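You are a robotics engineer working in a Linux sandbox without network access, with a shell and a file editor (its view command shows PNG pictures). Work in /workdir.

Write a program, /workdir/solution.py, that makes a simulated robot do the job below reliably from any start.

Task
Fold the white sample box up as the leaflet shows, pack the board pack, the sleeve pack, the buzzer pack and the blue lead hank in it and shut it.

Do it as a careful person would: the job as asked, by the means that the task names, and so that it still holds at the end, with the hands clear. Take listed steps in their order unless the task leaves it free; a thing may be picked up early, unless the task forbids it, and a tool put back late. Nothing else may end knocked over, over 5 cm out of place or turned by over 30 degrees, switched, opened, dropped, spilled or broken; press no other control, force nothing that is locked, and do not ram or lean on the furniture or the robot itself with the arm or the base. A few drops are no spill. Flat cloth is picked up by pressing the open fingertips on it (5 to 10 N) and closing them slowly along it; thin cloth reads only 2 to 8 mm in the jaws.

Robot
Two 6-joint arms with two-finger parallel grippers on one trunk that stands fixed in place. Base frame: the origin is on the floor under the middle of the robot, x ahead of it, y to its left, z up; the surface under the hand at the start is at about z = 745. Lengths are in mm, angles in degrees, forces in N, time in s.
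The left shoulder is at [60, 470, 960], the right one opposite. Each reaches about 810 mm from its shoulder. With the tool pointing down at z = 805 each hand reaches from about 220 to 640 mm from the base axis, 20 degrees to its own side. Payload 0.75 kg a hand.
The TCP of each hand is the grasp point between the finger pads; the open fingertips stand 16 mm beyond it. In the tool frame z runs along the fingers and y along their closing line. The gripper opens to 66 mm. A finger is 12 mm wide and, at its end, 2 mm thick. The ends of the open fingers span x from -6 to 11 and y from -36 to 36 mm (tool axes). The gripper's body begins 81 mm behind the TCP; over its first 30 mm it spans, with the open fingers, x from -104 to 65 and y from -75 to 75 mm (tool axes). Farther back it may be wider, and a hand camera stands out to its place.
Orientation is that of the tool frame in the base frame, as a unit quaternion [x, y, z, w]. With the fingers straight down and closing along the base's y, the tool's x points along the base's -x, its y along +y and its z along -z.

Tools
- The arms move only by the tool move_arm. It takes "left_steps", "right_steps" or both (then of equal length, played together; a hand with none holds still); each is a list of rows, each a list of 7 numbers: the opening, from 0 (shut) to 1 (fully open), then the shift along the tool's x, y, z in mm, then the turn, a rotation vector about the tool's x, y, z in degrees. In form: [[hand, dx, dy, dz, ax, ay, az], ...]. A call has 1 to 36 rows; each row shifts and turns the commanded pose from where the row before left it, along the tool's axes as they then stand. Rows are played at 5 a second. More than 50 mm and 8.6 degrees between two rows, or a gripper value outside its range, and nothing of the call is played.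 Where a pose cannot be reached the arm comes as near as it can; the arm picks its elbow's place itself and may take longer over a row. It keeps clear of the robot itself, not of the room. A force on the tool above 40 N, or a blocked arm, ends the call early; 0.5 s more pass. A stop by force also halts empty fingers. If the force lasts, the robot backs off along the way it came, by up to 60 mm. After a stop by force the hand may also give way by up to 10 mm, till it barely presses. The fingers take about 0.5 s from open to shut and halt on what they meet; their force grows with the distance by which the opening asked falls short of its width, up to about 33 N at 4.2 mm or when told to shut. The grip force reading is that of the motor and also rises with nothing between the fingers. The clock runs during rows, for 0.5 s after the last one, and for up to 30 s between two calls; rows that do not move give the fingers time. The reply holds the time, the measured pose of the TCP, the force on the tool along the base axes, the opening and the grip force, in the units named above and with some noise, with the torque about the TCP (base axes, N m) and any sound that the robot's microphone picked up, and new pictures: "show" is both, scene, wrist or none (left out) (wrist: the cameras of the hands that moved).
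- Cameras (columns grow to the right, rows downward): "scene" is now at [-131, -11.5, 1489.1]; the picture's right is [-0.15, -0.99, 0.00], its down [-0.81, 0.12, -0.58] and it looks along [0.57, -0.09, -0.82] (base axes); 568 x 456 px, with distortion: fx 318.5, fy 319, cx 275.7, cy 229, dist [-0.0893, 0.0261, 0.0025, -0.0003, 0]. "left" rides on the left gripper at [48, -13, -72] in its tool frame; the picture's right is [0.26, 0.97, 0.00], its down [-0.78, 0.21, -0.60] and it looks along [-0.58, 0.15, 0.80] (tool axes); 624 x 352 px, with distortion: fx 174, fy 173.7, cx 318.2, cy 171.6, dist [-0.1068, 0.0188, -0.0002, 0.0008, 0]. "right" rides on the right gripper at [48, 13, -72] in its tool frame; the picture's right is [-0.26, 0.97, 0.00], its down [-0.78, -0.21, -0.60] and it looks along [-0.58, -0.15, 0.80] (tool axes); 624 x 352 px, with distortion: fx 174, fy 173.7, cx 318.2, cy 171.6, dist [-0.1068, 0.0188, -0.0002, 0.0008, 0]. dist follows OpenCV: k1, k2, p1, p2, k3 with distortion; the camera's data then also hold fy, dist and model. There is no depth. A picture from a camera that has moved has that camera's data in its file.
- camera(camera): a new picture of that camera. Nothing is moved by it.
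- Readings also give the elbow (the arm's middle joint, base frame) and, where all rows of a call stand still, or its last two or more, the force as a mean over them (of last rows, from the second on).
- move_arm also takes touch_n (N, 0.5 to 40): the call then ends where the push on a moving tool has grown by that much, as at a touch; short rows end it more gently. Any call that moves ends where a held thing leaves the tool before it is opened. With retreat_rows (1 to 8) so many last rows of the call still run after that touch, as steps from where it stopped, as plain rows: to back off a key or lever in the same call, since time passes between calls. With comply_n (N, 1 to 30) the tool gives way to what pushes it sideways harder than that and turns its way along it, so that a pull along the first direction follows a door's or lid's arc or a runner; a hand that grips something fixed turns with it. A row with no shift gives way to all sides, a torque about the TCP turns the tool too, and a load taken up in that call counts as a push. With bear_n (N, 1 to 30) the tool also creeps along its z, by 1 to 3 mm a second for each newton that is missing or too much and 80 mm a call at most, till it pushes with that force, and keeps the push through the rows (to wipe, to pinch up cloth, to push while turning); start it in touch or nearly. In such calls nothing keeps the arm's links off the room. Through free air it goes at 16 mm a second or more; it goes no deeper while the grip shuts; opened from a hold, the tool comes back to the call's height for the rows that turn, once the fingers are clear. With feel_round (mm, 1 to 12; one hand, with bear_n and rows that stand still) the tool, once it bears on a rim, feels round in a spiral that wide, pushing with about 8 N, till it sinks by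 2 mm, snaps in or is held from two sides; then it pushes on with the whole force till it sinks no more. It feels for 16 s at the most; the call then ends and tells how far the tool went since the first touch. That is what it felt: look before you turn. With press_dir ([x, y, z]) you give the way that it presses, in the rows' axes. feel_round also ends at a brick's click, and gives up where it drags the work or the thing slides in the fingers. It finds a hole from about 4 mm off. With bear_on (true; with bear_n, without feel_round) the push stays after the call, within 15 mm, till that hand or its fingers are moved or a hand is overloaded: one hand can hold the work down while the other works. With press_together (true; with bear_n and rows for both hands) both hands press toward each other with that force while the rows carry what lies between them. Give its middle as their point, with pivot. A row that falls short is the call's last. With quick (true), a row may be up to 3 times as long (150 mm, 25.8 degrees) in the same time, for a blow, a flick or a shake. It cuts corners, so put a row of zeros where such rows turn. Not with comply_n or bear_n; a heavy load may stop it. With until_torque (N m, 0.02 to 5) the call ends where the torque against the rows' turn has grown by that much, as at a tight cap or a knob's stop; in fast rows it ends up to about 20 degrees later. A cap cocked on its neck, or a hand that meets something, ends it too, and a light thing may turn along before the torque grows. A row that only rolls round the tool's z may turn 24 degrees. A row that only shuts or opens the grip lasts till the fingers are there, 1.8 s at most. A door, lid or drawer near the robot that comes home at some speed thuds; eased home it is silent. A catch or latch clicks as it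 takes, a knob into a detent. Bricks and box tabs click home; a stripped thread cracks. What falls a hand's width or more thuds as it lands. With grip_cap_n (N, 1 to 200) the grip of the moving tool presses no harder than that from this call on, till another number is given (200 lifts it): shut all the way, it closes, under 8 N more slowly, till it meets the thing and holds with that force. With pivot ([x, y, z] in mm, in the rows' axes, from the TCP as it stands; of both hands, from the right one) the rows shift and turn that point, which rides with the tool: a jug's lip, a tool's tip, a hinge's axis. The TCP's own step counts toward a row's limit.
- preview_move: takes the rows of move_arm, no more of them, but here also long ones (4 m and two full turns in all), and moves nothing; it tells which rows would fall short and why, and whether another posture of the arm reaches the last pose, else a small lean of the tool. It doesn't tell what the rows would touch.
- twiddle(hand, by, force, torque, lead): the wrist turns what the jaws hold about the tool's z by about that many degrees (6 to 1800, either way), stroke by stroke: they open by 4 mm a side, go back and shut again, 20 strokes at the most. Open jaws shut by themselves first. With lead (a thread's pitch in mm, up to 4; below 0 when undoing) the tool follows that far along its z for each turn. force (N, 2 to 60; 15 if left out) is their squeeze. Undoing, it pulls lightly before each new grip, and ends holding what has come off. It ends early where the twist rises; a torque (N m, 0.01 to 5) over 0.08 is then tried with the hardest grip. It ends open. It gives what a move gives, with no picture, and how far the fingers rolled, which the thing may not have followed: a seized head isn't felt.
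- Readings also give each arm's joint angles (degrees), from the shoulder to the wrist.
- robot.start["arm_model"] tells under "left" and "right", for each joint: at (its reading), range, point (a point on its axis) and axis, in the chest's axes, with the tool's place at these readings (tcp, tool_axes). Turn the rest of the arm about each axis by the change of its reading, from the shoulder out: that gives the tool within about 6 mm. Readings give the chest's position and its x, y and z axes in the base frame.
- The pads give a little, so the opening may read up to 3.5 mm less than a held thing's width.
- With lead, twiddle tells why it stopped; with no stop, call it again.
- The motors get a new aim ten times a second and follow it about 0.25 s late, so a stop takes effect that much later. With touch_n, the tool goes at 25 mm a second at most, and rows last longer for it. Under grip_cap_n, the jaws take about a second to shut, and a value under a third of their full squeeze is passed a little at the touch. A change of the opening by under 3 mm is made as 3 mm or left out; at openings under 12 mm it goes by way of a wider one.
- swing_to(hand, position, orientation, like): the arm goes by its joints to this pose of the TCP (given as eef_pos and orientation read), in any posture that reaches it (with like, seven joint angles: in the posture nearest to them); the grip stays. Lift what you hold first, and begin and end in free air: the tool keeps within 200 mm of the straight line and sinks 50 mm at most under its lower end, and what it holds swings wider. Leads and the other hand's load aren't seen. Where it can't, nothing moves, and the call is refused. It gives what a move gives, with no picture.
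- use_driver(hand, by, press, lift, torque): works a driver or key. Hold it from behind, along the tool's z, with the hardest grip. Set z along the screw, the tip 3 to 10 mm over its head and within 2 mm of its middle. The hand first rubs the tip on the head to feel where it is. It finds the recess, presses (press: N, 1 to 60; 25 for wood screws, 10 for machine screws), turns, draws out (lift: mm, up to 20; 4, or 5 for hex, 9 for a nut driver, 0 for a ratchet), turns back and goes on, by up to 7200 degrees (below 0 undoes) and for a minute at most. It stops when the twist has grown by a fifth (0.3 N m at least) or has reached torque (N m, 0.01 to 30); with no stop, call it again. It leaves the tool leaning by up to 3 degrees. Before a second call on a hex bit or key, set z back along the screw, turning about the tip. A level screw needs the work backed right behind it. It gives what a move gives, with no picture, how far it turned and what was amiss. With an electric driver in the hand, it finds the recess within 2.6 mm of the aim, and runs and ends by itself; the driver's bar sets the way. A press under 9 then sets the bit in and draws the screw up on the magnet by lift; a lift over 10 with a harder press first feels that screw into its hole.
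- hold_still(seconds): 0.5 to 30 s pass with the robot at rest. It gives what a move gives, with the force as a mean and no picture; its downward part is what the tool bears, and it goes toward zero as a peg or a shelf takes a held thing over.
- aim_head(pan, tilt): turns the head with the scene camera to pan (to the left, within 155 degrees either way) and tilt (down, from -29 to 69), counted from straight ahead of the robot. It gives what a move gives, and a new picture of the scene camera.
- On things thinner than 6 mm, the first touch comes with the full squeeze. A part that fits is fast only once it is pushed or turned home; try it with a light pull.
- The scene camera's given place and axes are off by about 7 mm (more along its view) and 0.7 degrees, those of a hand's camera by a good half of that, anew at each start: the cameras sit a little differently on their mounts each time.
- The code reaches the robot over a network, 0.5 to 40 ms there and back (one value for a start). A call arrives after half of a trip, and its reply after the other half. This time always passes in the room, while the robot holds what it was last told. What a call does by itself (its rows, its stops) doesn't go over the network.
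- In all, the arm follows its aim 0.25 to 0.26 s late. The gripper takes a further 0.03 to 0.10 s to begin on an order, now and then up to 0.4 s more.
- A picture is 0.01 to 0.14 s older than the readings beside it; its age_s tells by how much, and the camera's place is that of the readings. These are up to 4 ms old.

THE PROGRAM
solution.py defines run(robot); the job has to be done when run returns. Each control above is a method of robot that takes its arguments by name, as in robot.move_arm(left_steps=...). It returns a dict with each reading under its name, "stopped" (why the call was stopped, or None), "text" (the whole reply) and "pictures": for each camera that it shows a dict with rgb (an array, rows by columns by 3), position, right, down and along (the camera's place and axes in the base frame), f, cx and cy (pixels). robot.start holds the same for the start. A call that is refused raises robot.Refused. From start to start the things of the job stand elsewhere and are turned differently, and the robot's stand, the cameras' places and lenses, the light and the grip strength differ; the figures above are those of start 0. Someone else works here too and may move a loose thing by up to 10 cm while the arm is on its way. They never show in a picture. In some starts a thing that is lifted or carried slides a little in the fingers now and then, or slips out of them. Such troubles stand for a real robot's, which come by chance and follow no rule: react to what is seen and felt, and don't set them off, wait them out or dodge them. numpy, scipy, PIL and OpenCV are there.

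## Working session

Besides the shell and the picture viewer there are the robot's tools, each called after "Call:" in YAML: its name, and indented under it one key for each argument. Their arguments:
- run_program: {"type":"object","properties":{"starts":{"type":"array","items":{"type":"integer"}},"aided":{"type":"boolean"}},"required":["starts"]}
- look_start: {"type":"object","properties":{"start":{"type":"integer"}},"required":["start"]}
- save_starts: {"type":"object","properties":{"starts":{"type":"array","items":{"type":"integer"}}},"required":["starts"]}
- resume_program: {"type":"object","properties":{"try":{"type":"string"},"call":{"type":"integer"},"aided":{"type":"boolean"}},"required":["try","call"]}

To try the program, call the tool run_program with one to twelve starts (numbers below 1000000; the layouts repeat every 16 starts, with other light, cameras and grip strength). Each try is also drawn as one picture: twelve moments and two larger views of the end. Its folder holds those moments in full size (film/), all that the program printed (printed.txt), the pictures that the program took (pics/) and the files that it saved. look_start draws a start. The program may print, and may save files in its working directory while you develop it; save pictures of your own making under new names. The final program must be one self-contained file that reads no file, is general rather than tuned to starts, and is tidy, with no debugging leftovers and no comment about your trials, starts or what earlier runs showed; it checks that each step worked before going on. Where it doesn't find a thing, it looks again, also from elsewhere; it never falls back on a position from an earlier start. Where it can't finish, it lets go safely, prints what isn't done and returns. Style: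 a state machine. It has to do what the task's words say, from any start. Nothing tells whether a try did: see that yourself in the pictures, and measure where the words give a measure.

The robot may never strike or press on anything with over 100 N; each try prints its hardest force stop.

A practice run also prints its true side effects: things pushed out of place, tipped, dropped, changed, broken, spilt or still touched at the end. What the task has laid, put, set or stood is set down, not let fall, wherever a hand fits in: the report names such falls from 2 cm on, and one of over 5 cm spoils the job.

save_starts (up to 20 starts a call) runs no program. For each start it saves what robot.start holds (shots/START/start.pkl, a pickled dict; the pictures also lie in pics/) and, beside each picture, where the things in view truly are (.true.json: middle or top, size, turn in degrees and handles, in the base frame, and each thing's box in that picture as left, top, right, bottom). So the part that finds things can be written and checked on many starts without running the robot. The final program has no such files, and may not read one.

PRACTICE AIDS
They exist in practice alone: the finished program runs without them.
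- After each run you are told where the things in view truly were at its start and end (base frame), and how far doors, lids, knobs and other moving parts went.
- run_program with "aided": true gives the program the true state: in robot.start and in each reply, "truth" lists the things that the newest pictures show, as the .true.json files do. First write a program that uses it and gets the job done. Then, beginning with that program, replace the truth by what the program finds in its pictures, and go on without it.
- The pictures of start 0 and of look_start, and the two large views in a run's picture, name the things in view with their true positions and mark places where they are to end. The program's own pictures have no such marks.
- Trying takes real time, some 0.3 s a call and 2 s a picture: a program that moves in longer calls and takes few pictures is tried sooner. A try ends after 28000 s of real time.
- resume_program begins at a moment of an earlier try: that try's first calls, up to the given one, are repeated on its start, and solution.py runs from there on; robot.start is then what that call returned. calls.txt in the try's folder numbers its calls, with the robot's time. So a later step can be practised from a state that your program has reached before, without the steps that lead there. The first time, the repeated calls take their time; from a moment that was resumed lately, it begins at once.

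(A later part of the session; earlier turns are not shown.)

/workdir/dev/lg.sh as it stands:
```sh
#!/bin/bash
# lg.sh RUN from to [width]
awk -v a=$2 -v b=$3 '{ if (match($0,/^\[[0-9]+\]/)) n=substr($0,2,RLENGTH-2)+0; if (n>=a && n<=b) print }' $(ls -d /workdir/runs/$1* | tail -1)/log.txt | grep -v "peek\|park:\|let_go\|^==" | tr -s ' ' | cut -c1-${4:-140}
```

Call:
run_program:
  starts: [41201,215,680010,710014,97208,161,203,30000]
  aided: true

```text
start 41201: the program ran to its end; ended at 553 s after 221 calls; force stops 0; side effects: kit box left side is still touched; picture: runs/109_start41201/film.png
truly, at the start (base frame, mm): white sample box middle [377.0, 215.0, 746.0], turned 32.0 degrees; board pack middle [427.0, -55.0, 755.0], turned -7.0 degrees; white sample box inside top [376.0, 216.0, 748.0], turned 32.0 degrees; sleeve pack middle [313.0, -139.0, 754.0], turned -118.0 degrees; buzzer pack middle [570.0, 3.0, 754.0], turned 9.0 degrees; blue lead hank middle [410.0, -147.0, 755.0], turned 127.0 degrees; white sample box left front ear middle [337.0, 67.0, 746.0], turned to -0.0 degrees (shut 90.0, open 0.0); white sample box inner wall middle [463.0, 77.0, 746.0], turned to -0.0 degrees (shut 90.0, open 0.0); white sample box wall top middle [448.0, 101.0, 746.0], turned to -0.0 degrees (shut 90.0, open 0.0); white sample box back wall middle [322.0, 304.0, 746.0], turned to -0.0 degrees (shut 90.0, open 0.0); white sample box front wall middle [432.0, 126.0, 746.0], turned to -0.0 degrees (shut 90.0, open 0.0); white sample box left side middle [282.0, 156.0, 746.0], turned to 0.0 degrees (shut 90.0, open 0.0); white sample box left back ear middle [227.0, 245.0, 746.0], turned to 0.0 degrees (shut 90.0, open 0.0);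 white sample box right side middle [473.0, 274.0, 746.0], turned to -0.0 degrees (shut 90.0, open 0.0); white sample box right back ear middle [418.0, 362.0, 746.0], turned to 0.0 degrees (shut 90.0, open 0.0); white sample box lid middle [270.0, 389.0, 746.0], turned to -0.0 degrees (shut 90.0, open 0.0)
truly, at the end (base frame, mm): white sample box middle [379.0, 26.0, 746.0], turned 0.0 degrees; board pack middle [309.0, -202.0, 755.0], turned 2.0 degrees; white sample box inside top [379.0, 28.0, 748.0], turned 0.0 degrees; sleeve pack middle [353.0, -282.0, 754.0], turned 179.0 degrees; buzzer pack middle [401.0, -201.0, 754.0], turned 0.0 degrees; blue lead hank middle [448.0, -286.0, 755.0], turned -180.0 degrees; white sample box left side middle [292.0, 26.0, 772.0], turned to 90.0 degrees (shut 90.0, open 0.0); white sample box left back ear middle [321.0, 104.0, 772.0], turned to 85.6 degrees (shut 90.0, open 0.0); white sample box wall top middle [379.0, -50.0, 798.0], turned to 79.4 degrees (shut 90.0, open 0.0); white sample box inner wall middle [379.0, -46.0, 774.0], turned to 99.6 degrees (shut 90.0, open 0.0); white sample box front wall middle [379.0, -53.0, 772.0], turned to 89.5 degrees (shut 90.0, open 0.0); white sample box left front ear middle [322.0, -50.0, 772.0], turned to 89.6 degrees (shut 90.0, open 0.0); white sample box back wall middle [379.0, 131.0, 746.0], turned to 0.1 degrees (shut 90.0, open 0.0); white sample box right side middle [466.0, 26.0, 772.0], turned to 89.6 degrees (shut 90.0, open 0.0); white sample box right back ear middle [437.0, 103.0, 772.0], turned to 87.4 degrees (shut 90.0, open 0.0); white sample box left lid wing middle [278.0, 233.0, 747.0], turned to 0.4 degrees (shut 90.0, open 0.0)
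truly, parts that move: white sample box left front ear turns from 90 (shut) to 0 (open) degrees: -0 at the start, -55 to 140.4 on the way, 89.6 at the end; white sample box inner wall turns from 90 (shut) to 0 (open) degrees: -0 at the start, -0 to 111 on the way, 99.6 at the end; white sample box wall top turns from 90 (shut) to 0 (open) degrees: -0 at the start, -0.2 to 91 on the way, 79.4 at the end; white sample box back wall turns from 90 (shut) to 0 (open) degrees: -0 at the start, -0.7 to 1.2 on the way, 0.1 at the end; white sample box front wall turns from 90 (shut) to 0 (open) degrees: -0 at the start, -3.1 to 90 on the way, 89.5 at the end; white sample box left side turns from 90 (shut) to 0 (open) degrees: 0 at the start, 0 to 153.6 on the way, 90 at the end; white sample box left back ear turns from 90 (shut) to 0 (open) degrees: 0 at the start, -55 to 144.1 on the way, 85.6 at the end; white sample box right side turns from 90 (shut) to 0 (open) degrees: -0 at the start, -0 to 148.5 on the way, 89.6 at the end
ended at back t 553 calls 221 real 335

start 215: the program ran to its end; ended at 482 s after 184 calls; force stops 0; side effects: kit box left side is still touched; picture: runs/109_start215/film.png
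truly, at the start (base frame, mm): white sample box middle [449.0, 90.0, 746.0], turned -29.0 degrees; board pack middle [576.0, -375.0, 755.0], turned 55.0 degrees; white sample box inside top [450.0, 92.0, 748.0], turned -29.0 degrees; sleeve pack middle [345.0, -306.0, 754.0], turned 106.0 degrees; buzzer pack middle [543.0, -116.0, 754.0], turned 150.0 degrees; blue lead hank middle [551.0, -270.0, 755.0], turned -45.0 degrees; white sample box left front ear middle [300.0, 54.0, 746.0], turned to -0.0 degrees (shut 90.0, open 0.0); white sample box left side middle [351.0, 145.0, 746.0], turned to -0.0 degrees (shut 90.0, open 0.0); white sample box front wall middle [398.0, -1.0, 746.0], turned to -0.0 degrees (shut 90.0, open 0.0); white sample box wall top middle [384.0, -26.0, 746.0], turned to -0.0 degrees (shut 90.0, open 0.0); white sample box inner wall middle [370.0, -51.0, 746.0], turned to -0.0 degrees (shut 90.0, open 0.0); white sample box left back ear middle [403.0, 236.0, 746.0], turned to 0.0 degrees (shut 90.0, open 0.0); white sample box right front ear middle [495.0, -56.0, 746.0], turned to -0.0 degrees (shut 90.0, open 0.0); white sample box back wall middle [501.0, 182.0, 746.0], turned to -0.0 degrees (shut 90.0, open 0.0); white sample box right side middle [547.0, 35.0, 746.0], turned to 0.0 degrees (shut 90.0, open 0.0); white sample box left lid wing middle [462.0, 321.0, 746.0], turned to 0.0 degrees (shut 90.0, open 0.0)
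truly, at the end (base frame, mm): white sample box middle [383.0, 19.0, 746.0], turned 0.0 degrees; board pack middle [576.0, -375.0, 755.0], turned 55.0 degrees; white sample box inside top [383.0, 21.0, 748.0], turned 0.0 degrees; sleeve pack middle [345.0, -306.0, 754.0], turned 106.0 degrees; buzzer pack middle [427.0, -253.0, 754.0], turned -180.0 degrees; blue lead hank middle [551.0, -270.0, 755.0], turned -45.0 degrees; white sample box left side middle [296.0, 20.0, 772.0], turned to 90.0 degrees (shut 90.0, open 0.0); white sample box left back ear middle [326.0, 98.0, 772.0], turned to 85.8 degrees (shut 90.0, open 0.0); white sample box wall top middle [382.0, -57.0, 798.0], turned to 79.0 degrees (shut 90.0, open 0.0); white sample box inner wall middle [382.0, -53.0, 774.0], turned to 100.0 degrees (shut 90.0, open 0.0); white sample box front wall middle [382.0, -60.0, 772.0], turned to 89.6 degrees (shut 90.0, open 0.0); white sample box right front ear middle [439.0, -57.0, 772.0], turned to 89.6 degrees (shut 90.0, open 0.0); white sample box left front ear middle [325.0, -56.0, 772.0], turned to 89.6 degrees (shut 90.0, open 0.0); white sample box back wall middle [384.0, 124.0, 747.0], turned to 0.1 degrees (shut 90.0, open 0.0); white sample box right side middle [469.0, 19.0, 772.0], turned to 90.1 degrees (shut 90.0, open 0.0); white sample box right back ear middle [441.0, 96.0, 772.0], turned to 87.7 degrees (shut 90.0, open 0.0)
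truly, parts that move: white sample box left front ear turns from 90 (shut) to 0 (open) degrees: -0 at the start, -58.5 to 142.6 on the way, 89.6 at the end; white sample box left side turns from 90 (shut) to 0 (open) degrees: -0 at the start, -0 to 154.7 on the way, 90 at the end; white sample box front wall turns from 90 (shut) to 0 (open) degrees: -0 at the start, -1.9 to 90 on the way, 89.6 at the end; white sample box wall top turns from 90 (shut) to 0 (open) degrees: -0 at the start, -0.2 to 88.8 on the way, 79 at the end; white sample box inner wall turns from 90 (shut) to 0 (open) degrees: -0 at the start, -0.1 to 110 on the way, 100 at the end; white sample box left back ear turns from 90 (shut) to 0 (open) degrees: 0 at the start, -58.5 to 144.4 on the way, 85.8 at the end; white sample box right front ear turns from 90 (shut) to 0 (open) degrees: -0 at the start, -49.4 to 147.9 on the way, 89.6 at the end; white sample box back wall turns from 90 (shut) to 0 (open) degrees: -0 at the start, -0.7 to 1 on the way, 0.1 at the end
ended at back t 482 calls 184 real 305

start 680010: the program ran to its end; ended at 614 s after 258 calls; force stops 0; side effects: kit box left side is still touched; picture: runs/109_start680010/film.png
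truly, at the start (base frame, mm): white sample box middle [417.0, 162.0, 746.0], turned 22.0 degrees; board pack middle [594.0, -79.0, 755.0], turned -6.0 degrees; white sample box inside top [417.0, 164.0, 748.0], turned 22.0 degrees; sleeve pack middle [418.0, -106.0, 754.0], turned -114.0 degrees; buzzer pack middle [575.0, -7.0, 754.0], turned 1.0 degrees; blue lead hank middle [501.0, -101.0, 755.0], turned -120.0 degrees; white sample box left side middle [313.0, 120.0, 746.0], turned to 0.0 degrees (shut 90.0, open 0.0); white sample box left back ear middle [274.0, 217.0, 746.0], turned to 0.0 degrees (shut 90.0, open 0.0); white sample box back wall middle [378.0, 259.0, 746.0], turned to -0.0 degrees (shut 90.0, open 0.0); white sample box left front ear middle [353.0, 23.0, 746.0], turned to -0.0 degrees (shut 90.0, open 0.0); white sample box front wall middle [457.0, 65.0, 746.0], turned to -0.0 degrees (shut 90.0, open 0.0); white sample box left lid wing middle [245.0, 316.0, 746.0], turned to 0.0 degrees (shut 90.0, open 0.0); white sample box wall top middle [468.0, 38.0, 746.0], turned to -0.0 degrees (shut 90.0, open 0.0); white sample box lid middle [340.0, 352.0, 746.0], turned to -0.0 degrees (shut 90.0, open 0.0); white sample box right side middle [521.0, 204.0, 746.0], turned to -0.0 degrees (shut 90.0, open 0.0); white sample box inner wall middle [478.0, 12.0, 746.0], turned to -0.0 degrees (shut 90.0, open 0.0)
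truly, at the end (base frame, mm): white sample box middle [378.0, 29.0, 746.0], turned 1.0 degrees; board pack middle [350.0, -190.0, 755.0], turned -2.0 degrees; white sample box inside top [378.0, 30.0, 748.0], turned 1.0 degrees; sleeve pack middle [350.0, -284.0, 754.0], turned 179.0 degrees; buzzer pack middle [453.0, -171.0, 754.0], turned 4.0 degrees; blue lead hank middle [444.0, -285.0, 755.0], turned -179.0 degrees; white sample box left side middle [292.0, 28.0, 772.0], turned to 89.9 degrees (shut 90.0, open 0.0); white sample box left back ear middle [319.0, 106.0, 772.0], turned to 85.1 degrees (shut 90.0, open 0.0); white sample box wall top middle [379.0, -47.0, 798.0], turned to 79.3 degrees (shut 90.0, open 0.0); white sample box inner wall middle [379.0, -44.0, 774.0], turned to 99.8 degrees (shut 90.0, open 0.0); white sample box front wall middle [379.0, -51.0, 772.0], turned to 89.6 degrees (shut 90.0, open 0.0); white sample box left front ear middle [322.0, -48.0, 772.0], turned to 89.6 degrees (shut 90.0, open 0.0); white sample box back wall middle [377.0, 133.0, 747.0], turned to 0.1 degrees (shut 90.0, open 0.0); white sample box right side middle [465.0, 30.0, 772.0], turned to 90.2 degrees (shut 90.0, open 0.0); white sample box right back ear middle [435.0, 106.0, 772.0], turned to 87.4 degrees (shut 90.0, open 0.0); white sample box left lid wing middle [274.0, 235.0, 747.0], turned to -0.0 degrees (shut 90.0, open 0.0)
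truly, parts that move: white sample box left side turns from 90 (shut) to 0 (open) degrees: 0 at the start, 0 to 155.5 on the way, 89.9 at the end; white sample box left back ear turns from 90 (shut) to 0 (open) degrees: 0 at the start, -61.1 to 143.4 on the way, 85.1 at the end; white sample box back wall turns from 90 (shut) to 0 (open) degrees: -0 at the start, -1.2 to 0.5 on the way, 0.1 at the end; white sample box left front ear turns from 90 (shut) to 0 (open) degrees: -0 at the start, -61.1 to 143.6 on the way, 89.6 at the end; white sample box front wall turns from 90 (shut) to 0 (open) degrees: -0 at the start, -2.4 to 90 on the way, 89.6 at the end; white sample box left lid wing turns from 90 (shut) to 0 (open) degrees: 0 at the start, 0 to 0 on the way, -0 at the end; white sample box wall top turns from 90 (shut) to 0 (open) degrees: -0 at the start, -0.2 to 89.2 on the way, 79.3 at the end; white sample box lid turns from 90 (shut) to 0 (open) degrees: -0 at the start, -0.1 to 0.3 on the way, -0 at the end
TROUBLE in clear call 78: a move ended early: stopped in row 8 (right hand): the held thing left the tool; the commanded pose is now the measured one [1254, 1090, 1075, 828, 822]
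TROUBLE in ears call 189: the right front ear does not stay in [1443, 1434]
ended at back t 614 calls 258 real 373

start 710014: the program ran to its end; ended at 510 s after 199 calls; force stops 0; side effects: kit box left side is still touched; picture: runs/109_start710014/film.png
truly, at the start (base frame, mm): white sample box middle [408.0, 213.0, 746.0], turned 19.0 degrees; board pack middle [346.0, -65.0, 755.0], turned 40.0 degrees; white sample box inside top [407.0, 214.0, 748.0], turned 19.0 degrees; sleeve pack middle [315.0, -219.0, 754.0], turned 60.0 degrees; buzzer pack middle [470.0, -30.0, 754.0], turned -132.0 degrees; blue lead hank middle [409.0, -230.0, 755.0], turned -105.0 degrees; white sample box left front ear middle [336.0, 77.0, 746.0], turned to -0.0 degrees (shut 90.0, open 0.0); white sample box left side middle [301.0, 176.0, 746.0], turned to -0.0 degrees (shut 90.0, open 0.0); white sample box front wall middle [441.0, 113.0, 746.0], turned to -0.0 degrees (shut 90.0, open 0.0); white sample box wall top middle [451.0, 86.0, 746.0], turned to -0.0 degrees (shut 90.0, open 0.0); white sample box inner wall middle [460.0, 59.0, 746.0], turned to -0.0 degrees (shut 90.0, open 0.0); white sample box left back ear middle [268.0, 275.0, 746.0], turned to 0.0 degrees (shut 90.0, open 0.0); white sample box back wall middle [374.0, 312.0, 746.0], turned to -0.0 degrees (shut 90.0, open 0.0); white sample box right front ear middle [548.0, 149.0, 746.0], turned to -0.0 degrees (shut 90.0, open 0.0); white sample box right side middle [514.0, 249.0, 746.0], turned to -0.0 degrees (shut 90.0, open 0.0); white sample box left lid wing middle [244.0, 376.0, 746.0], turned to 0.0 degrees (shut 90.0, open 0.0)
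truly, at the end (base frame, mm): white sample box middle [378.0, 22.0, 746.0], turned 0.0 degrees; board pack middle [345.0, -310.0, 755.0], turned -1.0 degrees; white sample box inside top [378.0, 24.0, 748.0], turned 0.0 degrees; sleeve pack middle [315.0, -219.0, 754.0], turned 60.0 degrees; buzzer pack middle [442.0, -319.0, 754.0], turned -180.0 degrees; blue lead hank middle [409.0, -230.0, 755.0], turned -105.0 degrees; white sample box left side middle [291.0, 22.0, 772.0], turned to 89.7 degrees (shut 90.0, open 0.0); white sample box left back ear middle [320.0, 100.0, 772.0], turned to 85.3 degrees (shut 90.0, open 0.0); white sample box wall top middle [378.0, -54.0, 798.0], turned to 78.8 degrees (shut 90.0, open 0.0); white sample box left front ear middle [321.0, -54.0, 772.0], turned to 89.6 degrees (shut 90.0, open 0.0); white sample box inner wall middle [378.0, -50.0, 774.0], turned to 100.2 degrees (shut 90.0, open 0.0); white sample box front wall middle [378.0, -57.0, 772.0], turned to 89.6 degrees (shut 90.0, open 0.0); white sample box back wall middle [378.0, 127.0, 747.0], turned to 0.1 degrees (shut 90.0, open 0.0); white sample box right back ear middle [436.0, 100.0, 772.0], turned to 86.6 degrees (shut 90.0, open 0.0); white sample box right side middle [465.0, 22.0, 772.0], turned to 90.0 degrees (shut 90.0, open 0.0); white sample box left lid wing middle [276.0, 229.0, 747.0], turned to 0.3 degrees (shut 90.0, open 0.0)
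truly, parts that move: white sample box left front ear turns from 90 (shut) to 0 (open) degrees: -0 at the start, -41.8 to 142 on the way, 89.6 at the end; white sample box left side turns from 90 (shut) to 0 (open) degrees: -0 at the start, -0 to 151.6 on the way, 89.7 at the end; white sample box front wall turns from 90 (shut) to 0 (open) degrees: -0 at the start, -3 to 90.4 on the way, 89.6 at the end; white sample box wall top turns from 90 (shut) to 0 (open) degrees: -0 at the start, -0.2 to 88.1 on the way, 78.8 at the end; white sample box inner wall turns from 90 (shut) to 0 (open) degrees: -0 at the start, -0 to 118 on the way, 100.2 at the end; white sample box left back ear turns from 90 (shut) to 0 (open) degrees: 0 at the start, -42.2 to 143.6 on the way, 85.3 at the end; white sample box back wall turns from 90 (shut) to 0 (open) degrees: -0 at the start, -1 to 0.6 on the way, 0.1 at the end; white sample box right front ear turns from 90 (shut) to 0 (open) degrees: -0 at the start, -50.7 to 148.3 on the way, 89.6 at the end
ended at back t 510 calls 199 real 313

start 97208: the program ran to its end; ended at 528 s after 209 calls; force stops 0; side effects: kit box left side is still touched; picture: runs/109_start97208/film.png
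truly, at the start (base frame, mm): white sample box middle [457.0, 167.0, 746.0], turned -14.0 degrees; board pack middle [540.0, -96.0, 755.0], turned 174.0 degrees; white sample box inside top [458.0, 168.0, 748.0], turned -14.0 degrees; sleeve pack middle [389.0, -183.0, 754.0], turned -146.0 degrees; buzzer pack middle [385.0, -70.0, 754.0], turned 26.0 degrees; blue lead hank middle [543.0, -192.0, 755.0], turned 62.0 degrees; white sample box left side middle [348.0, 194.0, 746.0], turned to 0.0 degrees (shut 90.0, open 0.0); white sample box left front ear middle [323.0, 93.0, 746.0], turned to -0.0 degrees (shut 90.0, open 0.0); white sample box front wall middle [431.0, 65.0, 746.0], turned to -0.0 degrees (shut 90.0, open 0.0); white sample box left back ear middle [375.0, 295.0, 746.0], turned to 0.0 degrees (shut 90.0, open 0.0); white sample box inner wall middle [417.0, 10.0, 746.0], turned to -0.0 degrees (shut 90.0, open 0.0); white sample box wall top middle [424.0, 37.0, 746.0], turned to -0.0 degrees (shut 90.0, open 0.0); white sample box back wall middle [483.0, 268.0, 746.0], turned to -0.0 degrees (shut 90.0, open 0.0); white sample box right side middle [566.0, 139.0, 746.0], turned to 0.0 degrees (shut 90.0, open 0.0); white sample box right front ear middle [540.0, 37.0, 746.0], turned to -0.0 degrees (shut 90.0, open 0.0); white sample box right back ear middle [592.0, 240.0, 746.0], turned to 0.0 degrees (shut 90.0, open 0.0)
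truly, at the end (base frame, mm): white sample box middle [383.0, 25.0, 746.0], turned 0.0 degrees; board pack middle [448.0, -298.0, 755.0], turned 178.0 degrees; white sample box inside top [383.0, 27.0, 748.0], turned 0.0 degrees; sleeve pack middle [389.0, -183.0, 754.0], turned -146.0 degrees; buzzer pack middle [352.0, -299.0, 754.0], turned -1.0 degrees; blue lead hank middle [543.0, -192.0, 755.0], turned 62.0 degrees; white sample box left side middle [296.0, 25.0, 772.0], turned to 89.6 degrees (shut 90.0, open 0.0); white sample box left back ear middle [324.0, 103.0, 772.0], turned to 86.0 degrees (shut 90.0, open 0.0); white sample box wall top middle [383.0, -51.0, 798.0], turned to 79.4 degrees (shut 90.0, open 0.0); white sample box left front ear middle [326.0, -51.0, 772.0], turned to 89.6 degrees (shut 90.0, open 0.0); white sample box inner wall middle [383.0, -47.0, 774.0], turned to 99.7 degrees (shut 90.0, open 0.0); white sample box front wall middle [383.0, -54.0, 772.0], turned to 89.5 degrees (shut 90.0, open 0.0); white sample box back wall middle [382.0, 130.0, 747.0], turned to 0.0 degrees (shut 90.0, open 0.0); white sample box right back ear middle [440.0, 102.0, 772.0], turned to 87.3 degrees (shut 90.0, open 0.0); white sample box right side middle [469.0, 26.0, 772.0], turned to 90.2 degrees (shut 90.0, open 0.0); white sample box left lid wing middle [280.0, 232.0, 747.0], turned to 0.4 degrees (shut 90.0, open 0.0)
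truly, parts that move: white sample box left side turns from 90 (shut) to 0 (open) degrees: 0 at the start, 0 to 153.9 on the way, 89.6 at the end; white sample box left front ear turns from 90 (shut) to 0 (open) degrees: -0 at the start, -56 to 141.5 on the way, 89.6 at the end; white sample box front wall turns from 90 (shut) to 0 (open) degrees: -0 at the start, -3.3 to 90.5 on the way, 89.5 at the end; white sample box left back ear turns from 90 (shut) to 0 (open) degrees: 0 at the start, -56 to 144.7 on the way, 86 at the end; white sample box inner wall turns from 90 (shut) to 0 (open) degrees: -0 at the start, -0 to 111.4 on the way, 99.7 at the end; white sample box wall top turns from 90 (shut) to 0 (open) degrees: -0 at the start, -0.2 to 86.9 on the way, 79.4 at the end; white sample box back wall turns from 90 (shut) to 0 (open) degrees: -0 at the start, -0.9 to 1 on the way, 0 at the end; white sample box right side turns from 90 (shut) to 0 (open) degrees: 0 at the start, 0 to 151.7 on the way, 90.2 at the end
ended at back t 528 calls 209 real 322

start 161: the program ran to its end; ended at 592 s after 250 calls; force stops 1, the hardest at 40 N; side effects: kit box left side is still touched; picture: runs/109_start161/film.png
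truly, at the start (base frame, mm): white sample box middle [377.0, 215.0, 746.0], turned 32.0 degrees; board pack middle [427.0, -55.0, 755.0], turned -7.0 degrees; white sample box inside top [376.0, 216.0, 748.0], turned 32.0 degrees; sleeve pack middle [313.0, -139.0, 754.0], turned -118.0 degrees; buzzer pack middle [570.0, 3.0, 754.0], turned 9.0 degrees; blue lead hank middle [410.0, -147.0, 755.0], turned 127.0 degrees; white sample box back wall middle [322.0, 304.0, 746.0], turned to -0.0 degrees (shut 90.0, open 0.0); white sample box left side middle [282.0, 156.0, 746.0], turned to 0.0 degrees (shut 90.0, open 0.0); white sample box left back ear middle [227.0, 245.0, 746.0], turned to 0.0 degrees (shut 90.0, open 0.0); white sample box right side middle [473.0, 274.0, 746.0], turned to -0.0 degrees (shut 90.0, open 0.0); white sample box front wall middle [432.0, 126.0, 746.0], turned to -0.0 degrees (shut 90.0, open 0.0); white sample box right back ear middle [418.0, 362.0, 746.0], turned to 0.0 degrees (shut 90.0, open 0.0); white sample box wall top middle [448.0, 101.0, 746.0], turned to -0.0 degrees (shut 90.0, open 0.0); white sample box left front ear middle [337.0, 67.0, 746.0], turned to -0.0 degrees (shut 90.0, open 0.0); white sample box lid middle [270.0, 389.0, 746.0], turned to -0.0 degrees (shut 90.0, open 0.0); white sample box right front ear middle [528.0, 185.0, 746.0], turned to -0.0 degrees (shut 90.0, open 0.0)
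truly, at the end (base frame, mm): white sample box middle [379.0, 24.0, 746.0], turned 0.0 degrees; board pack middle [306.0, -217.0, 755.0], turned -1.0 degrees; white sample box inside top [379.0, 25.0, 748.0], turned 0.0 degrees; sleeve pack middle [353.0, -297.0, 754.0], turned 179.0 degrees; buzzer pack middle [402.0, -213.0, 754.0], turned 0.0 degrees; blue lead hank middle [450.0, -297.0, 755.0], turned 180.0 degrees; white sample box left side middle [292.0, 23.0, 772.0], turned to 89.4 degrees (shut 90.0, open 0.0); white sample box left back ear middle [320.0, 101.0, 772.0], turned to 85.7 degrees (shut 90.0, open 0.0); white sample box wall top middle [379.0, -52.0, 798.0], turned to 79.4 degrees (shut 90.0, open 0.0); white sample box inner wall middle [379.0, -49.0, 774.0], turned to 99.6 degrees (shut 90.0, open 0.0); white sample box front wall middle [380.0, -56.0, 772.0], turned to 89.5 degrees (shut 90.0, open 0.0); white sample box left front ear middle [322.0, -53.0, 772.0], turned to 89.6 degrees (shut 90.0, open 0.0); white sample box back wall middle [378.0, 128.0, 747.0], turned to 0.0 degrees (shut 90.0, open 0.0); white sample box right side middle [465.0, 24.0, 772.0], turned to 89.8 degrees (shut 90.0, open 0.0); white sample box right back ear middle [436.0, 101.0, 772.0], turned to 87.2 degrees (shut 90.0, open 0.0); white sample box left lid wing middle [276.0, 230.0, 747.0], turned to 0.3 degrees (shut 90.0, open 0.0)
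truly, parts that move: white sample box back wall turns from 90 (shut) to 0 (open) degrees: -0 at the start, -0.4 to 0.8 on the way, 0 at the end; white sample box left side turns from 90 (shut) to 0 (open) degrees: 0 at the start, 0 to 150 on the way, 89.4 at the end; white sample box left back ear turns from 90 (shut) to 0 (open) degrees: 0 at the start, -35.6 to 144.1 on the way, 85.7 at the end; white sample box right side turns from 90 (shut) to 0 (open) degrees: -0 at the start, -0 to 149.2 on the way, 89.8 at the end; white sample box front wall turns from 90 (shut) to 0 (open) degrees: -0 at the start, -1.4 to 90 on the way, 89.5 at the end; white sample box right back ear turns from 90 (shut) to 0 (open) degrees: 0 at the start, -38.7 to 146.9 on the way, 87.2 at the end; white sample box wall top turns from 90 (shut) to 0 (open) degrees: -0 at the start, -0.2 to 90.9 on the way, 79.4 at the end; white sample box left front ear turns from 90 (shut) to 0 (open) degrees: -0 at the start, -35.2 to 140.3 on the way, 89.6 at the end
TROUBLE in clear call 53: a move ended early: stopped in row 9 (right hand): the held thing left the tool; the commanded pose is now the measured one [1254, 1090, 1075, 828, 822]
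TROUBLE in sides call 131: a move ended early: stopped in row 15 (left hand): the force on the tool passed its limit at 40 N (the readings are from after the stop); the commanded pose is now the measured one [1297, 1279, 1180, 828, 822]
ended at back t 592 calls 250 real 360

start 203: the program ran to its end; ended at 542 s after 216 calls; force stops 0; side effects: kit box left side is still touched; picture: runs/109_start203/film.png
truly, at the start (base frame, mm): white sample box middle [311.0, 161.0, 746.0], turned -6.0 degrees; board pack middle [300.0, -140.0, 755.0], turned -152.0 degrees; white sample box inside top [311.0, 163.0, 748.0], turned -6.0 degrees; sleeve pack middle [296.0, -253.0, 754.0], turned -88.0 degrees; buzzer pack middle [500.0, -18.0, 754.0], turned 178.0 degrees; blue lead hank middle [473.0, -139.0, 755.0], turned -177.0 degrees; white sample box front wall middle [300.0, 57.0, 746.0], turned to -0.0 degrees (shut 90.0, open 0.0); white sample box right side middle [422.0, 149.0, 746.0], turned to -0.0 degrees (shut 90.0, open 0.0); white sample box wall top middle [297.0, 28.0, 746.0], turned to -0.0 degrees (shut 90.0, open 0.0); white sample box right front ear middle [411.0, 45.0, 746.0], turned to -0.0 degrees (shut 90.0, open 0.0); white sample box back wall middle [322.0, 265.0, 746.0], turned to -0.0 degrees (shut 90.0, open 0.0); white sample box left side middle [199.0, 173.0, 746.0], turned to -0.0 degrees (shut 90.0, open 0.0); white sample box inner wall middle [294.0, 0.0, 746.0], turned to -0.0 degrees (shut 90.0, open 0.0); white sample box left front ear middle [188.0, 68.0, 746.0], turned to -0.0 degrees (shut 90.0, open 0.0); white sample box right back ear middle [433.0, 253.0, 746.0], turned to 0.0 degrees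 (shut 90.0, open 0.0); white sample box left back ear middle [211.0, 277.0, 746.0], turned to 0.0 degrees (shut 90.0, open 0.0)
truly, at the end (base frame, mm): white sample box middle [373.0, 18.0, 746.0], turned -2.0 degrees; board pack middle [365.0, -323.0, 755.0], turned -180.0 degrees; white sample box inside top [373.0, 20.0, 748.0], turned -2.0 degrees; sleeve pack middle [296.0, -253.0, 754.0], turned -88.0 degrees; buzzer pack middle [294.0, -387.0, 754.0], turned 179.0 degrees; blue lead hank middle [397.0, -236.0, 755.0], turned -180.0 degrees; white sample box left side middle [286.0, 21.0, 772.0], turned to 89.7 degrees (shut 90.0, open 0.0); white sample box left back ear middle [317.0, 98.0, 772.0], turned to 85.7 degrees (shut 90.0, open 0.0); white sample box wall top middle [371.0, -58.0, 798.0], turned to 79.0 degrees (shut 90.0, open 0.0); white sample box inner wall middle [371.0, -54.0, 774.0], turned to 100.1 degrees (shut 90.0, open 0.0); white sample box front wall middle [371.0, -61.0, 772.0], turned to 89.6 degrees (shut 90.0, open 0.0); white sample box left front ear middle [313.0, -56.0, 772.0], turned to 89.6 degrees (shut 90.0, open 0.0); white sample box right front ear middle [428.0, -59.0, 772.0], turned to 89.6 degrees (shut 90.0, open 0.0); white sample box back wall middle [375.0, 123.0, 747.0], turned to 0.1 degrees (shut 90.0, open 0.0); white sample box right side middle [459.0, 16.0, 772.0], turned to 90.3 degrees (shut 90.0, open 0.0); white sample box right back ear middle [433.0, 94.0, 772.0], turned to 87.5 degrees (shut 90.0, open 0.0)
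truly, parts that move: white sample box front wall turns from 90 (shut) to 0 (open) degrees: -0 at the start, -2.8 to 90.3 on the way, 89.6 at the end; white sample box right side turns from 90 (shut) to 0 (open) degrees: -0 at the start, -0 to 150.4 on the way, 90.3 at the end; white sample box wall top turns from 90 (shut) to 0 (open) degrees: -0 at the start, -0.2 to 89 on the way, 79 at the end; white sample box right front ear turns from 90 (shut) to 0 (open) degrees: -0 at the start, -43.1 to 148.9 on the way, 89.6 at the end; white sample box back wall turns from 90 (shut) to 0 (open) degrees: -0 at the start, -1 to 0.8 on the way, 0.1 at the end; white sample box left side turns from 90 (shut) to 0 (open) degrees: -0 at the start, -0 to 154 on the way, 89.7 at the end; white sample box inner wall turns from 90 (shut) to 0 (open) degrees: -0 at the start, -0.1 to 115.4 on the way, 100.1 at the end; white sample box left front ear turns from 90 (shut) to 0 (open) degrees: -0 at the start, -56.5 to 142 on the way, 89.6 at the end
ended at back t 542 calls 216 real 328

start 30000: the program ran to its end; ended at 533 s after 212 calls; force stops 0; side effects: kit box left side is still touched; picture: runs/109_start30000/film.png
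truly, at the start (base frame, mm): white sample box middle [323.0, 157.0, 746.0], turned -15.0 degrees; board pack middle [537.0, -38.0, 755.0], turned 11.0 degrees; white sample box inside top [324.0, 158.0, 748.0], turned -15.0 degrees; sleeve pack middle [432.0, -53.0, 754.0], turned 56.0 degrees; buzzer pack middle [495.0, -153.0, 754.0], turned -14.0 degrees; blue lead hank middle [323.0, -251.0, 755.0], turned 108.0 degrees; white sample box inner wall middle [280.0, 1.0, 746.0], turned to -0.0 degrees (shut 90.0, open 0.0); white sample box right front ear middle [403.0, 26.0, 746.0], turned to -0.0 degrees (shut 90.0, open 0.0); white sample box front wall middle [295.0, 56.0, 746.0], turned to -0.0 degrees (shut 90.0, open 0.0); white sample box wall top middle [288.0, 28.0, 746.0], turned to -0.0 degrees (shut 90.0, open 0.0); white sample box left front ear middle [187.0, 85.0, 746.0], turned to -0.0 degrees (shut 90.0, open 0.0); white sample box left side middle [215.0, 187.0, 746.0], turned to -0.0 degrees (shut 90.0, open 0.0); white sample box right side middle [431.0, 127.0, 746.0], turned to 0.0 degrees (shut 90.0, open 0.0); white sample box back wall middle [351.0, 258.0, 746.0], turned to -0.0 degrees (shut 90.0, open 0.0); white sample box left back ear middle [243.0, 287.0, 746.0], turned to 0.0 degrees (shut 90.0, open 0.0); white sample box right back ear middle [459.0, 228.0, 746.0], turned to 0.0 degrees (shut 90.0, open 0.0)
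truly, at the end (base frame, mm): white sample box middle [378.0, 24.0, 746.0], turned 1.0 degrees; board pack middle [452.0, -369.0, 755.0], turned 1.0 degrees; white sample box inside top [378.0, 26.0, 748.0], turned 1.0 degrees; sleeve pack middle [416.0, -258.0, 754.0], turned 1.0 degrees; buzzer pack middle [364.0, -339.0, 754.0], turned 0.0 degrees; blue lead hank middle [323.0, -251.0, 755.0], turned 108.0 degrees; white sample box left side middle [292.0, 23.0, 772.0], turned to 89.9 degrees (shut 90.0, open 0.0); white sample box left back ear middle [319.0, 101.0, 772.0], turned to 85.4 degrees (shut 90.0, open 0.0); white sample box wall top middle [380.0, -52.0, 798.0], turned to 79.5 degrees (shut 90.0, open 0.0); white sample box inner wall middle [380.0, -48.0, 774.0], turned to 99.5 degrees (shut 90.0, open 0.0); white sample box front wall middle [380.0, -55.0, 772.0], turned to 89.5 degrees (shut 90.0, open 0.0); white sample box left front ear middle [322.0, -53.0, 772.0], turned to 89.6 degrees (shut 90.0, open 0.0); white sample box back wall middle [377.0, 129.0, 747.0], turned to 0.1 degrees (shut 90.0, open 0.0); white sample box right side middle [465.0, 26.0, 772.0], turned to 89.5 degrees (shut 90.0, open 0.0); white sample box right back ear middle [435.0, 102.0, 772.0], turned to 87.2 degrees (shut 90.0, open 0.0); white sample box left lid wing middle [273.0, 230.0, 747.0], turned to 0.5 degrees (shut 90.0, open 0.0)
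truly, parts that move: white sample box inner wall turns from 90 (shut) to 0 (open) degrees: -0 at the start, -0.1 to 110.1 on the way, 99.5 at the end; white sample box right front ear turns from 90 (shut) to 0 (open) degrees: -0 at the start, -35.3 to 147.8 on the way, 89.6 at the end; white sample box front wall turns from 90 (shut) to 0 (open) degrees: -0 at the start, -2.6 to 90 on the way, 89.5 at the end; white sample box wall top turns from 90 (shut) to 0 (open) degrees: -0 at the start, -0.2 to 86 on the way, 79.5 at the end; white sample box left front ear turns from 90 (shut) to 0 (open) degrees: -0 at the start, -60 to 142.6 on the way, 89.6 at the end; white sample box left side turns from 90 (shut) to 0 (open) degrees: -0 at the start, -0 to 155.1 on the way, 89.9 at the end; white sample box right side turns from 90 (shut) to 0 (open) degrees: 0 at the start, 0 to 148.4 on the way, 89.5 at the end; white sample box back wall turns from 90 (shut) to 0 (open) degrees: -0 at the start, -0.8 to 1 on the way, 0.1 at the end
ended at back t 533 calls 212 real 328
```

```bash
cd /workdir && for d in runs/109_*; do echo "#### $d"; grep -E "scoop_front:14(6[7-9]|7)|\] front:|TROUBLE|HEARD|roll:15(3|4)" $d/log.txt | tr -s ' ' | cut -c1-130; done
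```

```text
#### runs/109_start161
TROUBLE in clear call 53: a move ended early: stopped in row 9 (right hand): the held thing left the tool; the commanded pose is n
TROUBLE in sides call 131: a move ended early: stopped in row 15 (left hand): the force on the tool passed its limit at 40 N (the 
[227] scoop_front:1467 r [ -9. -168.6 17.8] lag [-1. 1.6 4.2] o 0.0 F 10 fw=15 top=8 in=7
[227] scoop_front:1467 l [-87.9 27.4 27.5] lag [-0.8 0.7 -1.5] o 1.9 F 12 fw=15 top=8 in=7
[229] scoop_front:1471 r [ 10.6 -215.2 94.3] lag [-0.6 0.2 0.7] o 0.0 F 14 fw=35 top=1 in=1
[230] scoop_front:1474 l [-88.2 26.2 26.3] lag [-0.6 1.8 -0.4] o 1.9 F 10 fw=33 top=1 in=1
[231] front:1498 SEE scene (235, 3) [379.1 129.6 0.3] err [-1.3 0.2 -0. ] fw=34/33 top=0/1 in=1/1 lfe=87/84
[238] roll:1537 r [ -1.4 -75.4 22.2] lag [1.4 7.9 5.3] o 43.3 F 18 fw=88 top=78 in=78
[239] roll:1540 r [ 1.8 -75.2 19.1] lag [-1.8 -0.6 -4.1] o 8.5 F 17 fw=90 top=70 in=110
 HEARD 245 click, click
#### runs/109_start203
[193] scoop_front:1467 r [ -9.8 -169.8 18.2] lag [-0.2 2.8 3.8] o 0.0 F 9 fw=15 top=9 in=8
[193] scoop_front:1467 l [-85.6 27.8 26.4] lag [-0.4 -0.8 -0.4] o 1.8 F 13 fw=15 top=9 in=8
[195] scoop_front:1471 r [ 11.1 -215.5 93. ] lag [-1.1 0.5 2. ] o 0.0 F 14 fw=37 top=1 in=1
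[196] scoop_front:1474 l [-84.9 26.5 26.9] lag [-1. 0.5 -1. ] o 1.8 F 12 fw=37 top=1 in=1
[197] front:1498 SEE scene (232, 4) [378.6 129.3 0. ] err [1.5 6.1 0.9] fw=37/37 top=1/1 in=2/1 lfe=87/85
[204] roll:1537 r [ -3. -72.3 26.6] lag [3. 4.8 0.9] o 43.0 F 18 fw=87 top=72 in=75
[205] roll:1540 r [ 1.5 -74.6 21. ] lag [-1.5 -1.2 -6. ] o 8.0 F 19 fw=90 top=65 in=115
 HEARD 212 click, click
#### runs/109_start215
[161] scoop_front:1467 r [ -10.3 -169. 17. ] lag [0.3 2. 5. ] o 0.0 F 9 fw=16 top=9 in=8
[161] scoop_front:1467 l [-86.4 30.2 26.5] lag [-1.5 -0.4 -0.5] o 2.2 F 14 fw=16 top=9 in=8
[163] scoop_front:1471 r [ 10.1 -214.4 92.9] lag [-0.1 -0.6 2.1] o 0.0 F 17 fw=36 top=1 in=1
[164] scoop_front:1474 l [-87.7 29.6 26. ] lag [-0.2 0.2 -0. ] o 1.8 F 12 fw=36 top=1 in=1
[165] front:1498 SEE scene (266, 3) [377.2 126.9 -0.2] err [-4.6 3.9 0.5] fw=35/36 top=3/1 in=3/1 lfe=87/86
[172] roll:1537 r [ -1.1 -74.3 23.3] lag [1.1 6.8 4.2] o 43.2 F 21 fw=88 top=74 in=79
[173] roll:1540 r [ 2.7 -75.3 20.2] lag [-2.7 -0.5 -5.2] o 8.3 F 22 fw=90 top=70 in=110
 HEARD 180 click, click
#### runs/109_start30000
[189] scoop_front:1467 r [ -9.4 -169.7 17.2] lag [-0.6 2.7 4.8] o 0.0 F 11 fw=16 top=9 in=8
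[189] scoop_front:1467 l [-86.3 29.1 26.9] lag [-1.1 -0.3 -0.9] o 1.9 F 12 fw=16 top=9 in=8
[191] scoop_front:1471 r [ 11.2 -215.2 92.2] lag [-1.2 0.2 2.8] o 0.0 F 16 fw=37 top=1 in=1
[192] scoop_front:1474 l [-87.5 28.6 27. ] lag [ 0.2 0.2 -1. ] o 1.9 F 12 fw=37 top=1 in=1
[193] front:1498 SEE scene (251, 2) [378.2 128.3 -0.3] err [ 2.6 0.4 -0.1] fw=36/37 top=2/1 in=2/1 lfe=87/86
[200] roll:1537 r [ 0. -72.2 25.1] lag [-0. 4.7 2.4] o 43.6 F 20 fw=87 top=72 in=78
[201] roll:1540 r [ 3.8 -74.7 21.1] lag [-3.8 -1.1 -6.1] o 8.5 F 20 fw=90 top=70 in=110
 HEARD 208 click, click
#### runs/109_start41201
[198] scoop_front:1467 r [ -10.6 -168.1 17.9] lag [0.6 1.1 4.1] o 0.0 F 11 fw=17 top=9 in=8
[198] scoop_front:1467 l [-88.5 27.2 28.4] lag [-0.9 -0.2 -2.4] o 1.8 F 17 fw=17 top=9 in=8
[200] scoop_front:1471 r [ 9.8 -213.9 94.8] lag [ 0.2 -1.1 0.2] o 0.0 F 14 fw=39 top=1 in=1
[201] scoop_front:1474 l [-88. 25.4 28.7] lag [-1.4 1.6 -2.7] o 1.8 F 10 fw=38 top=1 in=1
[202] front:1498 SEE scene (240, 3) [380.6 132.5 2.7] err [ 0.5 0.4 -0.2] fw=36/38 top=2/1 in=3/1 lfe=87/86
[209] roll:1537 r [ -1.1 -74.2 24.2] lag [1.1 6.7 3.3] o 43.6 F 19 fw=88 top=78 in=72
[210] roll:1540 r [ 4.1 -75.4 21. ] lag [-4.1 -0.4 -6. ] o 8.3 F 16 fw=90 top=69 in=111
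 HEARD 218 click, click
#### runs/109_start680010
TROUBLE in clear call 78: a move ended early: stopped in row 8 (right hand): the held thing left the tool; the commanded pose is n
TROUBLE in ears call 189: the right front ear does not stay in [1443, 1434]
[237] scoop_front:1467 r [ -10.5 -169.1 18. ] lag [0.5 2.1 4. ] o 0.0 F 11 fw=16 top=8 in=7
[237] scoop_front:1467 l [-83.5 29.4 26.7] lag [-0.5 0.5 -0.7] o 1.7 F 12 fw=16 top=8 in=7
[239] scoop_front:1471 r [ 7.6 -215.4 92.3] lag [2.4 0.4 2.7] o 0.0 F 12 fw=37 top=1 in=1
[240] scoop_front:1474 l [-83.8 28.2 26.2] lag [-0.2 1.7 -0.2] o 1.7 F 11 fw=37 top=1 in=1
[241] front:1498 SEE scene (231, 4) [376.1 126.3 -0.1] err [ 2.3 -4.7 -0.1] fw=37/37 top=2/1 in=2/1 lfe=87/86
[248] roll:1537 r [ -1.5 -74.7 23.5] lag [1.5 7.2 4. ] o 43.2 F 19 fw=88 top=78 in=74
[249] roll:1540 r [ 2.5 -75.7 20.1] lag [-2.5 -0.1 -5.1] o 8.2 F 19 fw=90 top=69 in=111
 HEARD 254 click, click
#### runs/109_start710014
[164] scoop_front:1467 r [ -9.6 -169.3 18.5] lag [-0.4 2.3 3.5] o 0.0 F 10 fw=16 top=8 in=7
[164] scoop_front:1467 l [-88.7 29.8 26.6] lag [-0.6 0.1 -0.6] o 1.8 F 13 fw=16 top=8 in=7
[166] scoop_front:1471 r [ 8.8 -215.5 94.4] lag [1.2 0.5 0.6] o 0.0 F 11 fw=36 top=1 in=1
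[167] scoop_front:1474 l [-88. 29.5 26.2] lag [-1.4 0.4 -0.2] o 1.8 F 12 fw=35 top=1 in=1
[168] front:1498 SEE scene (253, 5) [380.3 129. 0.2] err [ 0.4 -2.1 -0.5] fw=35/35 top=2/1 in=2/1 lfe=87/85
[175] roll:1537 r [ -2.8 -73.7 24.9] lag [2.8 6.2 2.6] o 43.2 F 21 fw=88 top=74 in=80
[176] roll:1540 r [ 1.5 -73.6 21.8] lag [-1.5 -2.2 -6.8] o 7.9 F 21 fw=90 top=62 in=118
 HEARD 195 click, click
#### runs/109_start97208
[176] scoop_front:1467 r [ -11. -170.2 16.1] lag [1. 3.2 5.9] o 0.0 F 11 fw=14 top=8 in=7
[176] scoop_front:1467 l [-83.7 28.8 25.5] lag [ 0.6 -0.5 0.5] o 1.9 F 13 fw=14 top=8 in=7
[178] scoop_front:1471 r [ 9.6 -216. 93. ] lag [0.4 1. 2. ] o 0.0 F 18 fw=35 top=1 in=1
[179] scoop_front:1474 l [-82.9 28.6 24.8] lag [-0.2 -0.3 1.2] o 1.9 F 13 fw=34 top=1 in=1
[180] front:1498 SEE scene (248, 3) [376.5 129.9 -0.6] err [-1.3 -0.7 0.2] fw=33/34 top=2/1 in=2/1 lfe=87/85
[187] roll:1537 r [ -1.3 -72.3 24.6] lag [1.3 4.8 2.9] o 43.8 F 18 fw=87 top=70 in=81
[188] roll:1540 r [ 3.2 -73.6 20.4] lag [-3.2 -2.2 -5.4] o 8.3 F 23 fw=90 top=69 in=111
 HEARD 206 click, click
```

```bash
cd /workdir && dev/lg.sh 109_start680010 70 100 150; echo; dev/lg.sh 109_start161 46 72 150
```

```text
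[71] drag:1014 r [ 77.4 -222.6 29. ] lag [0.1 1.6 0.9] o 22.1 F 5 
[72] drag:1015 r [ -41. -288.5 46.5] lag [ 0.9 -0.5 1.3] o 22.1 F 9 
[73] pick:1048 r [ -34.9 -285.5 84.5] lag [-0. -0.5 0.3] o 66.0 F 23 
 buzzer on_table 0.57 at [ 491.4 -116.5] 4 err [ 0.4 -5.5] 2 tilt 0 z 754.0
[75] grasp:1025 r [ -36.6 -280.5 35.5] lag [-0. -0.5 0.4] o 66.0 F 5 
[76] grasp:1026 r [ -37.6 -280.4 2.8] lag [ 0.9 -0.5 1. ] o 66.0 F 6 
[77] grasp:1028 r [ -38.2 -280.1 1.5] lag [ 1.6 -0.8 2.4] o 35.3 F 10 
[78] hover:1075 r [-111.8 -337.2 27.3] lag [0. 0. 0.] o 4.6 F 12 
TROUBLE in clear call 78: a move ended early: stopped in row 8 (right hand): the held thing left the tool; the commanded pose is now the measured one 
[88] step:1836 SEE scene (298, 6) [420.3 157.8 22. ] err [ 3.1 -4.7 0. ] 
[90] clear:1245 SEE scene (300, 6) [420.3 157.8 22. ] err [ 3.2 -4.7 0. ] 
 board on_table 0.67 at [ 352.5 -197. ] 0 err [ 2.5 -7. ] 2 tilt 0 z 755.0
 buzzer on_table 0.19 NONE [ 457.5 -179.5] 0 err [ 4.5 -8.5] -4 tilt 0 z 754.0
 blue l on_table 0.54 at [ 445. -292.] 0 err [ 1. -7.] -1 tilt 0 z 755.0
 sleeve on_table 0.63 at [ 352.5 -292. ] 0 err [ 2.5 -8. ] 1 tilt 0 z 754.0
 board on_table 0.67 at [ 352.5 -197. ] 0 err [ 2.5 -7. ] 2 tilt 0 z 755.0
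 buzzer on_table 0.19 NONE [ 457.5 -179.5] 0 err [ 4.5 -8.5] -4 tilt 0 z 754.0
 blue l on_table 0.54 at [ 445. -292.] 0 err [ 1. -7.] -1 tilt 0 z 755.0
 sleeve on_table 0.63 at [ 352.5 -292. ] 0 err [ 2.5 -8. ] 1 tilt 0 z 754.0
[93] seek:990 r [-210.9 -362.8 152. ] lag [-1.4 -2.1 -2.1] o 66.0 F 12 
 buzzer on_table 0.07 NONE [300. -39.5] 0 err [-153. 131.5] -4 tilt 0 z 754.0
[95] seek:990 r [ -96.8 -343.4 149.1] lag [-0.2 -3.2 0.7] o 66.0 F 18 
 buzzer on_table 0.71 at [ 452.5 -174.5] 0 err [-0.5 -3.5] -4 tilt 0 z 754.0
[98] sides:1294 SEE scene (296, 6) [420.3 157.8 22. ] err [ 3. -4.6 0.1] 
[99] raise_side:1269 l [-76.7 10.6 57.6] lag [ 0.2 -0.6 0.4] o 66.0 F 6 
[100] raise_side:1270 SEE left (134, 2) [420.9 158.7 21.9] err [ 3.7 -3.7 -0.1] 

[46] set_down:1083 r [-207.5 -472.1 0.6] lag [-0.5 -0.5 -0.6] o 35.1 F 8 
[47] set_down:1085 r [-209.9 -471.6 35.1] lag [ 0.2 -1. 0.9] o 43.3 F 8 
[48] pick:1048 r [ -95.8 -253.5 85.6] lag [-3.2 -2. -0.6] o 65.9 F 23 
 board on_table 0.54 at [423.5 -55.5] 176 err [-3.5 -0.5] 2 tilt 0 z 755.0
[50] grasp:1025 r [ -99.8 -253.5 35.3] lag [-1.2 -1.4 0.7] o 65.9 F 6 
[51] grasp:1026 r [-101.4 -253.8 4.7] lag [ 0.4 -1. -0.8] o 65.9 F 6 
[52] grasp:1028 r [-103.5 -254.5 1.8] lag [ 2.5 -0.4 2.1] o 41.4 F 11 
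[53] hover:1075 r [-194. -316.6 31.2] lag [0. 0. 0.] o 0.0 F 3 
TROUBLE in clear call 53: a move ended early: stopped in row 9 (right hand): the held thing left the tool; the commanded pose is now the measured one 
[63] step:1836 SEE scene (245, 3) [375.9 214.4 31.6] err [-1.5 -0.4 -0.2] 
[65] clear:1245 SEE scene (248, 3) [375.9 214.4 31.6] err [-1.5 -0.4 -0.2] 
 board on_table 0.51 at [ 393. -120.] 0 err [-2. 0.] 2 tilt 0 z 755.0
 buzzer on_table 0.31 at [568. 0.] 7 err [-2. -3.] -2 tilt 0 z 754.0
 blue l on_table 0.50 at [ 445.5 -297.5] 172 err [-4.5 -0.5] -8 tilt 0 z 755.0
 sleeve on_table 0.74 at [ 353. -300.] 0 err [ 0. -3.] 1 tilt 0 z 754.0
[66] pick:1048 r [-159.9 -291.7 84.2] lag [-0.8 -2. 0.7] o 65.9 F 15 
 board on_table 0.60 at [ 392.5 -120.5] 0 err [-2.5 -0.5] 2 tilt 0 z 755.0
[68] grasp:1025 r [-163.5 -293.1 36.4] lag [ 2.1 -0.8 -0.5] o 65.9 F 5 
[69] grasp:1026 r [-163. -293.1 2.2] lag [ 1.6 -0.8 1.8] o 65.9 F 5 
[70] grasp:1028 r [-162.5 -293. 1.2] lag [ 1.1 -0.9 2.8] o 41.1 F 5 
[71] hover:1075 r [-286.5 -332.4 27.4] lag [-0.5 1.3 0.6] o 41.1 F 13 
[72] set_down:1082 r [-287.3 -332.8 8.9] lag [0.2 1.7 3. ] o 41.1 F 4 
```

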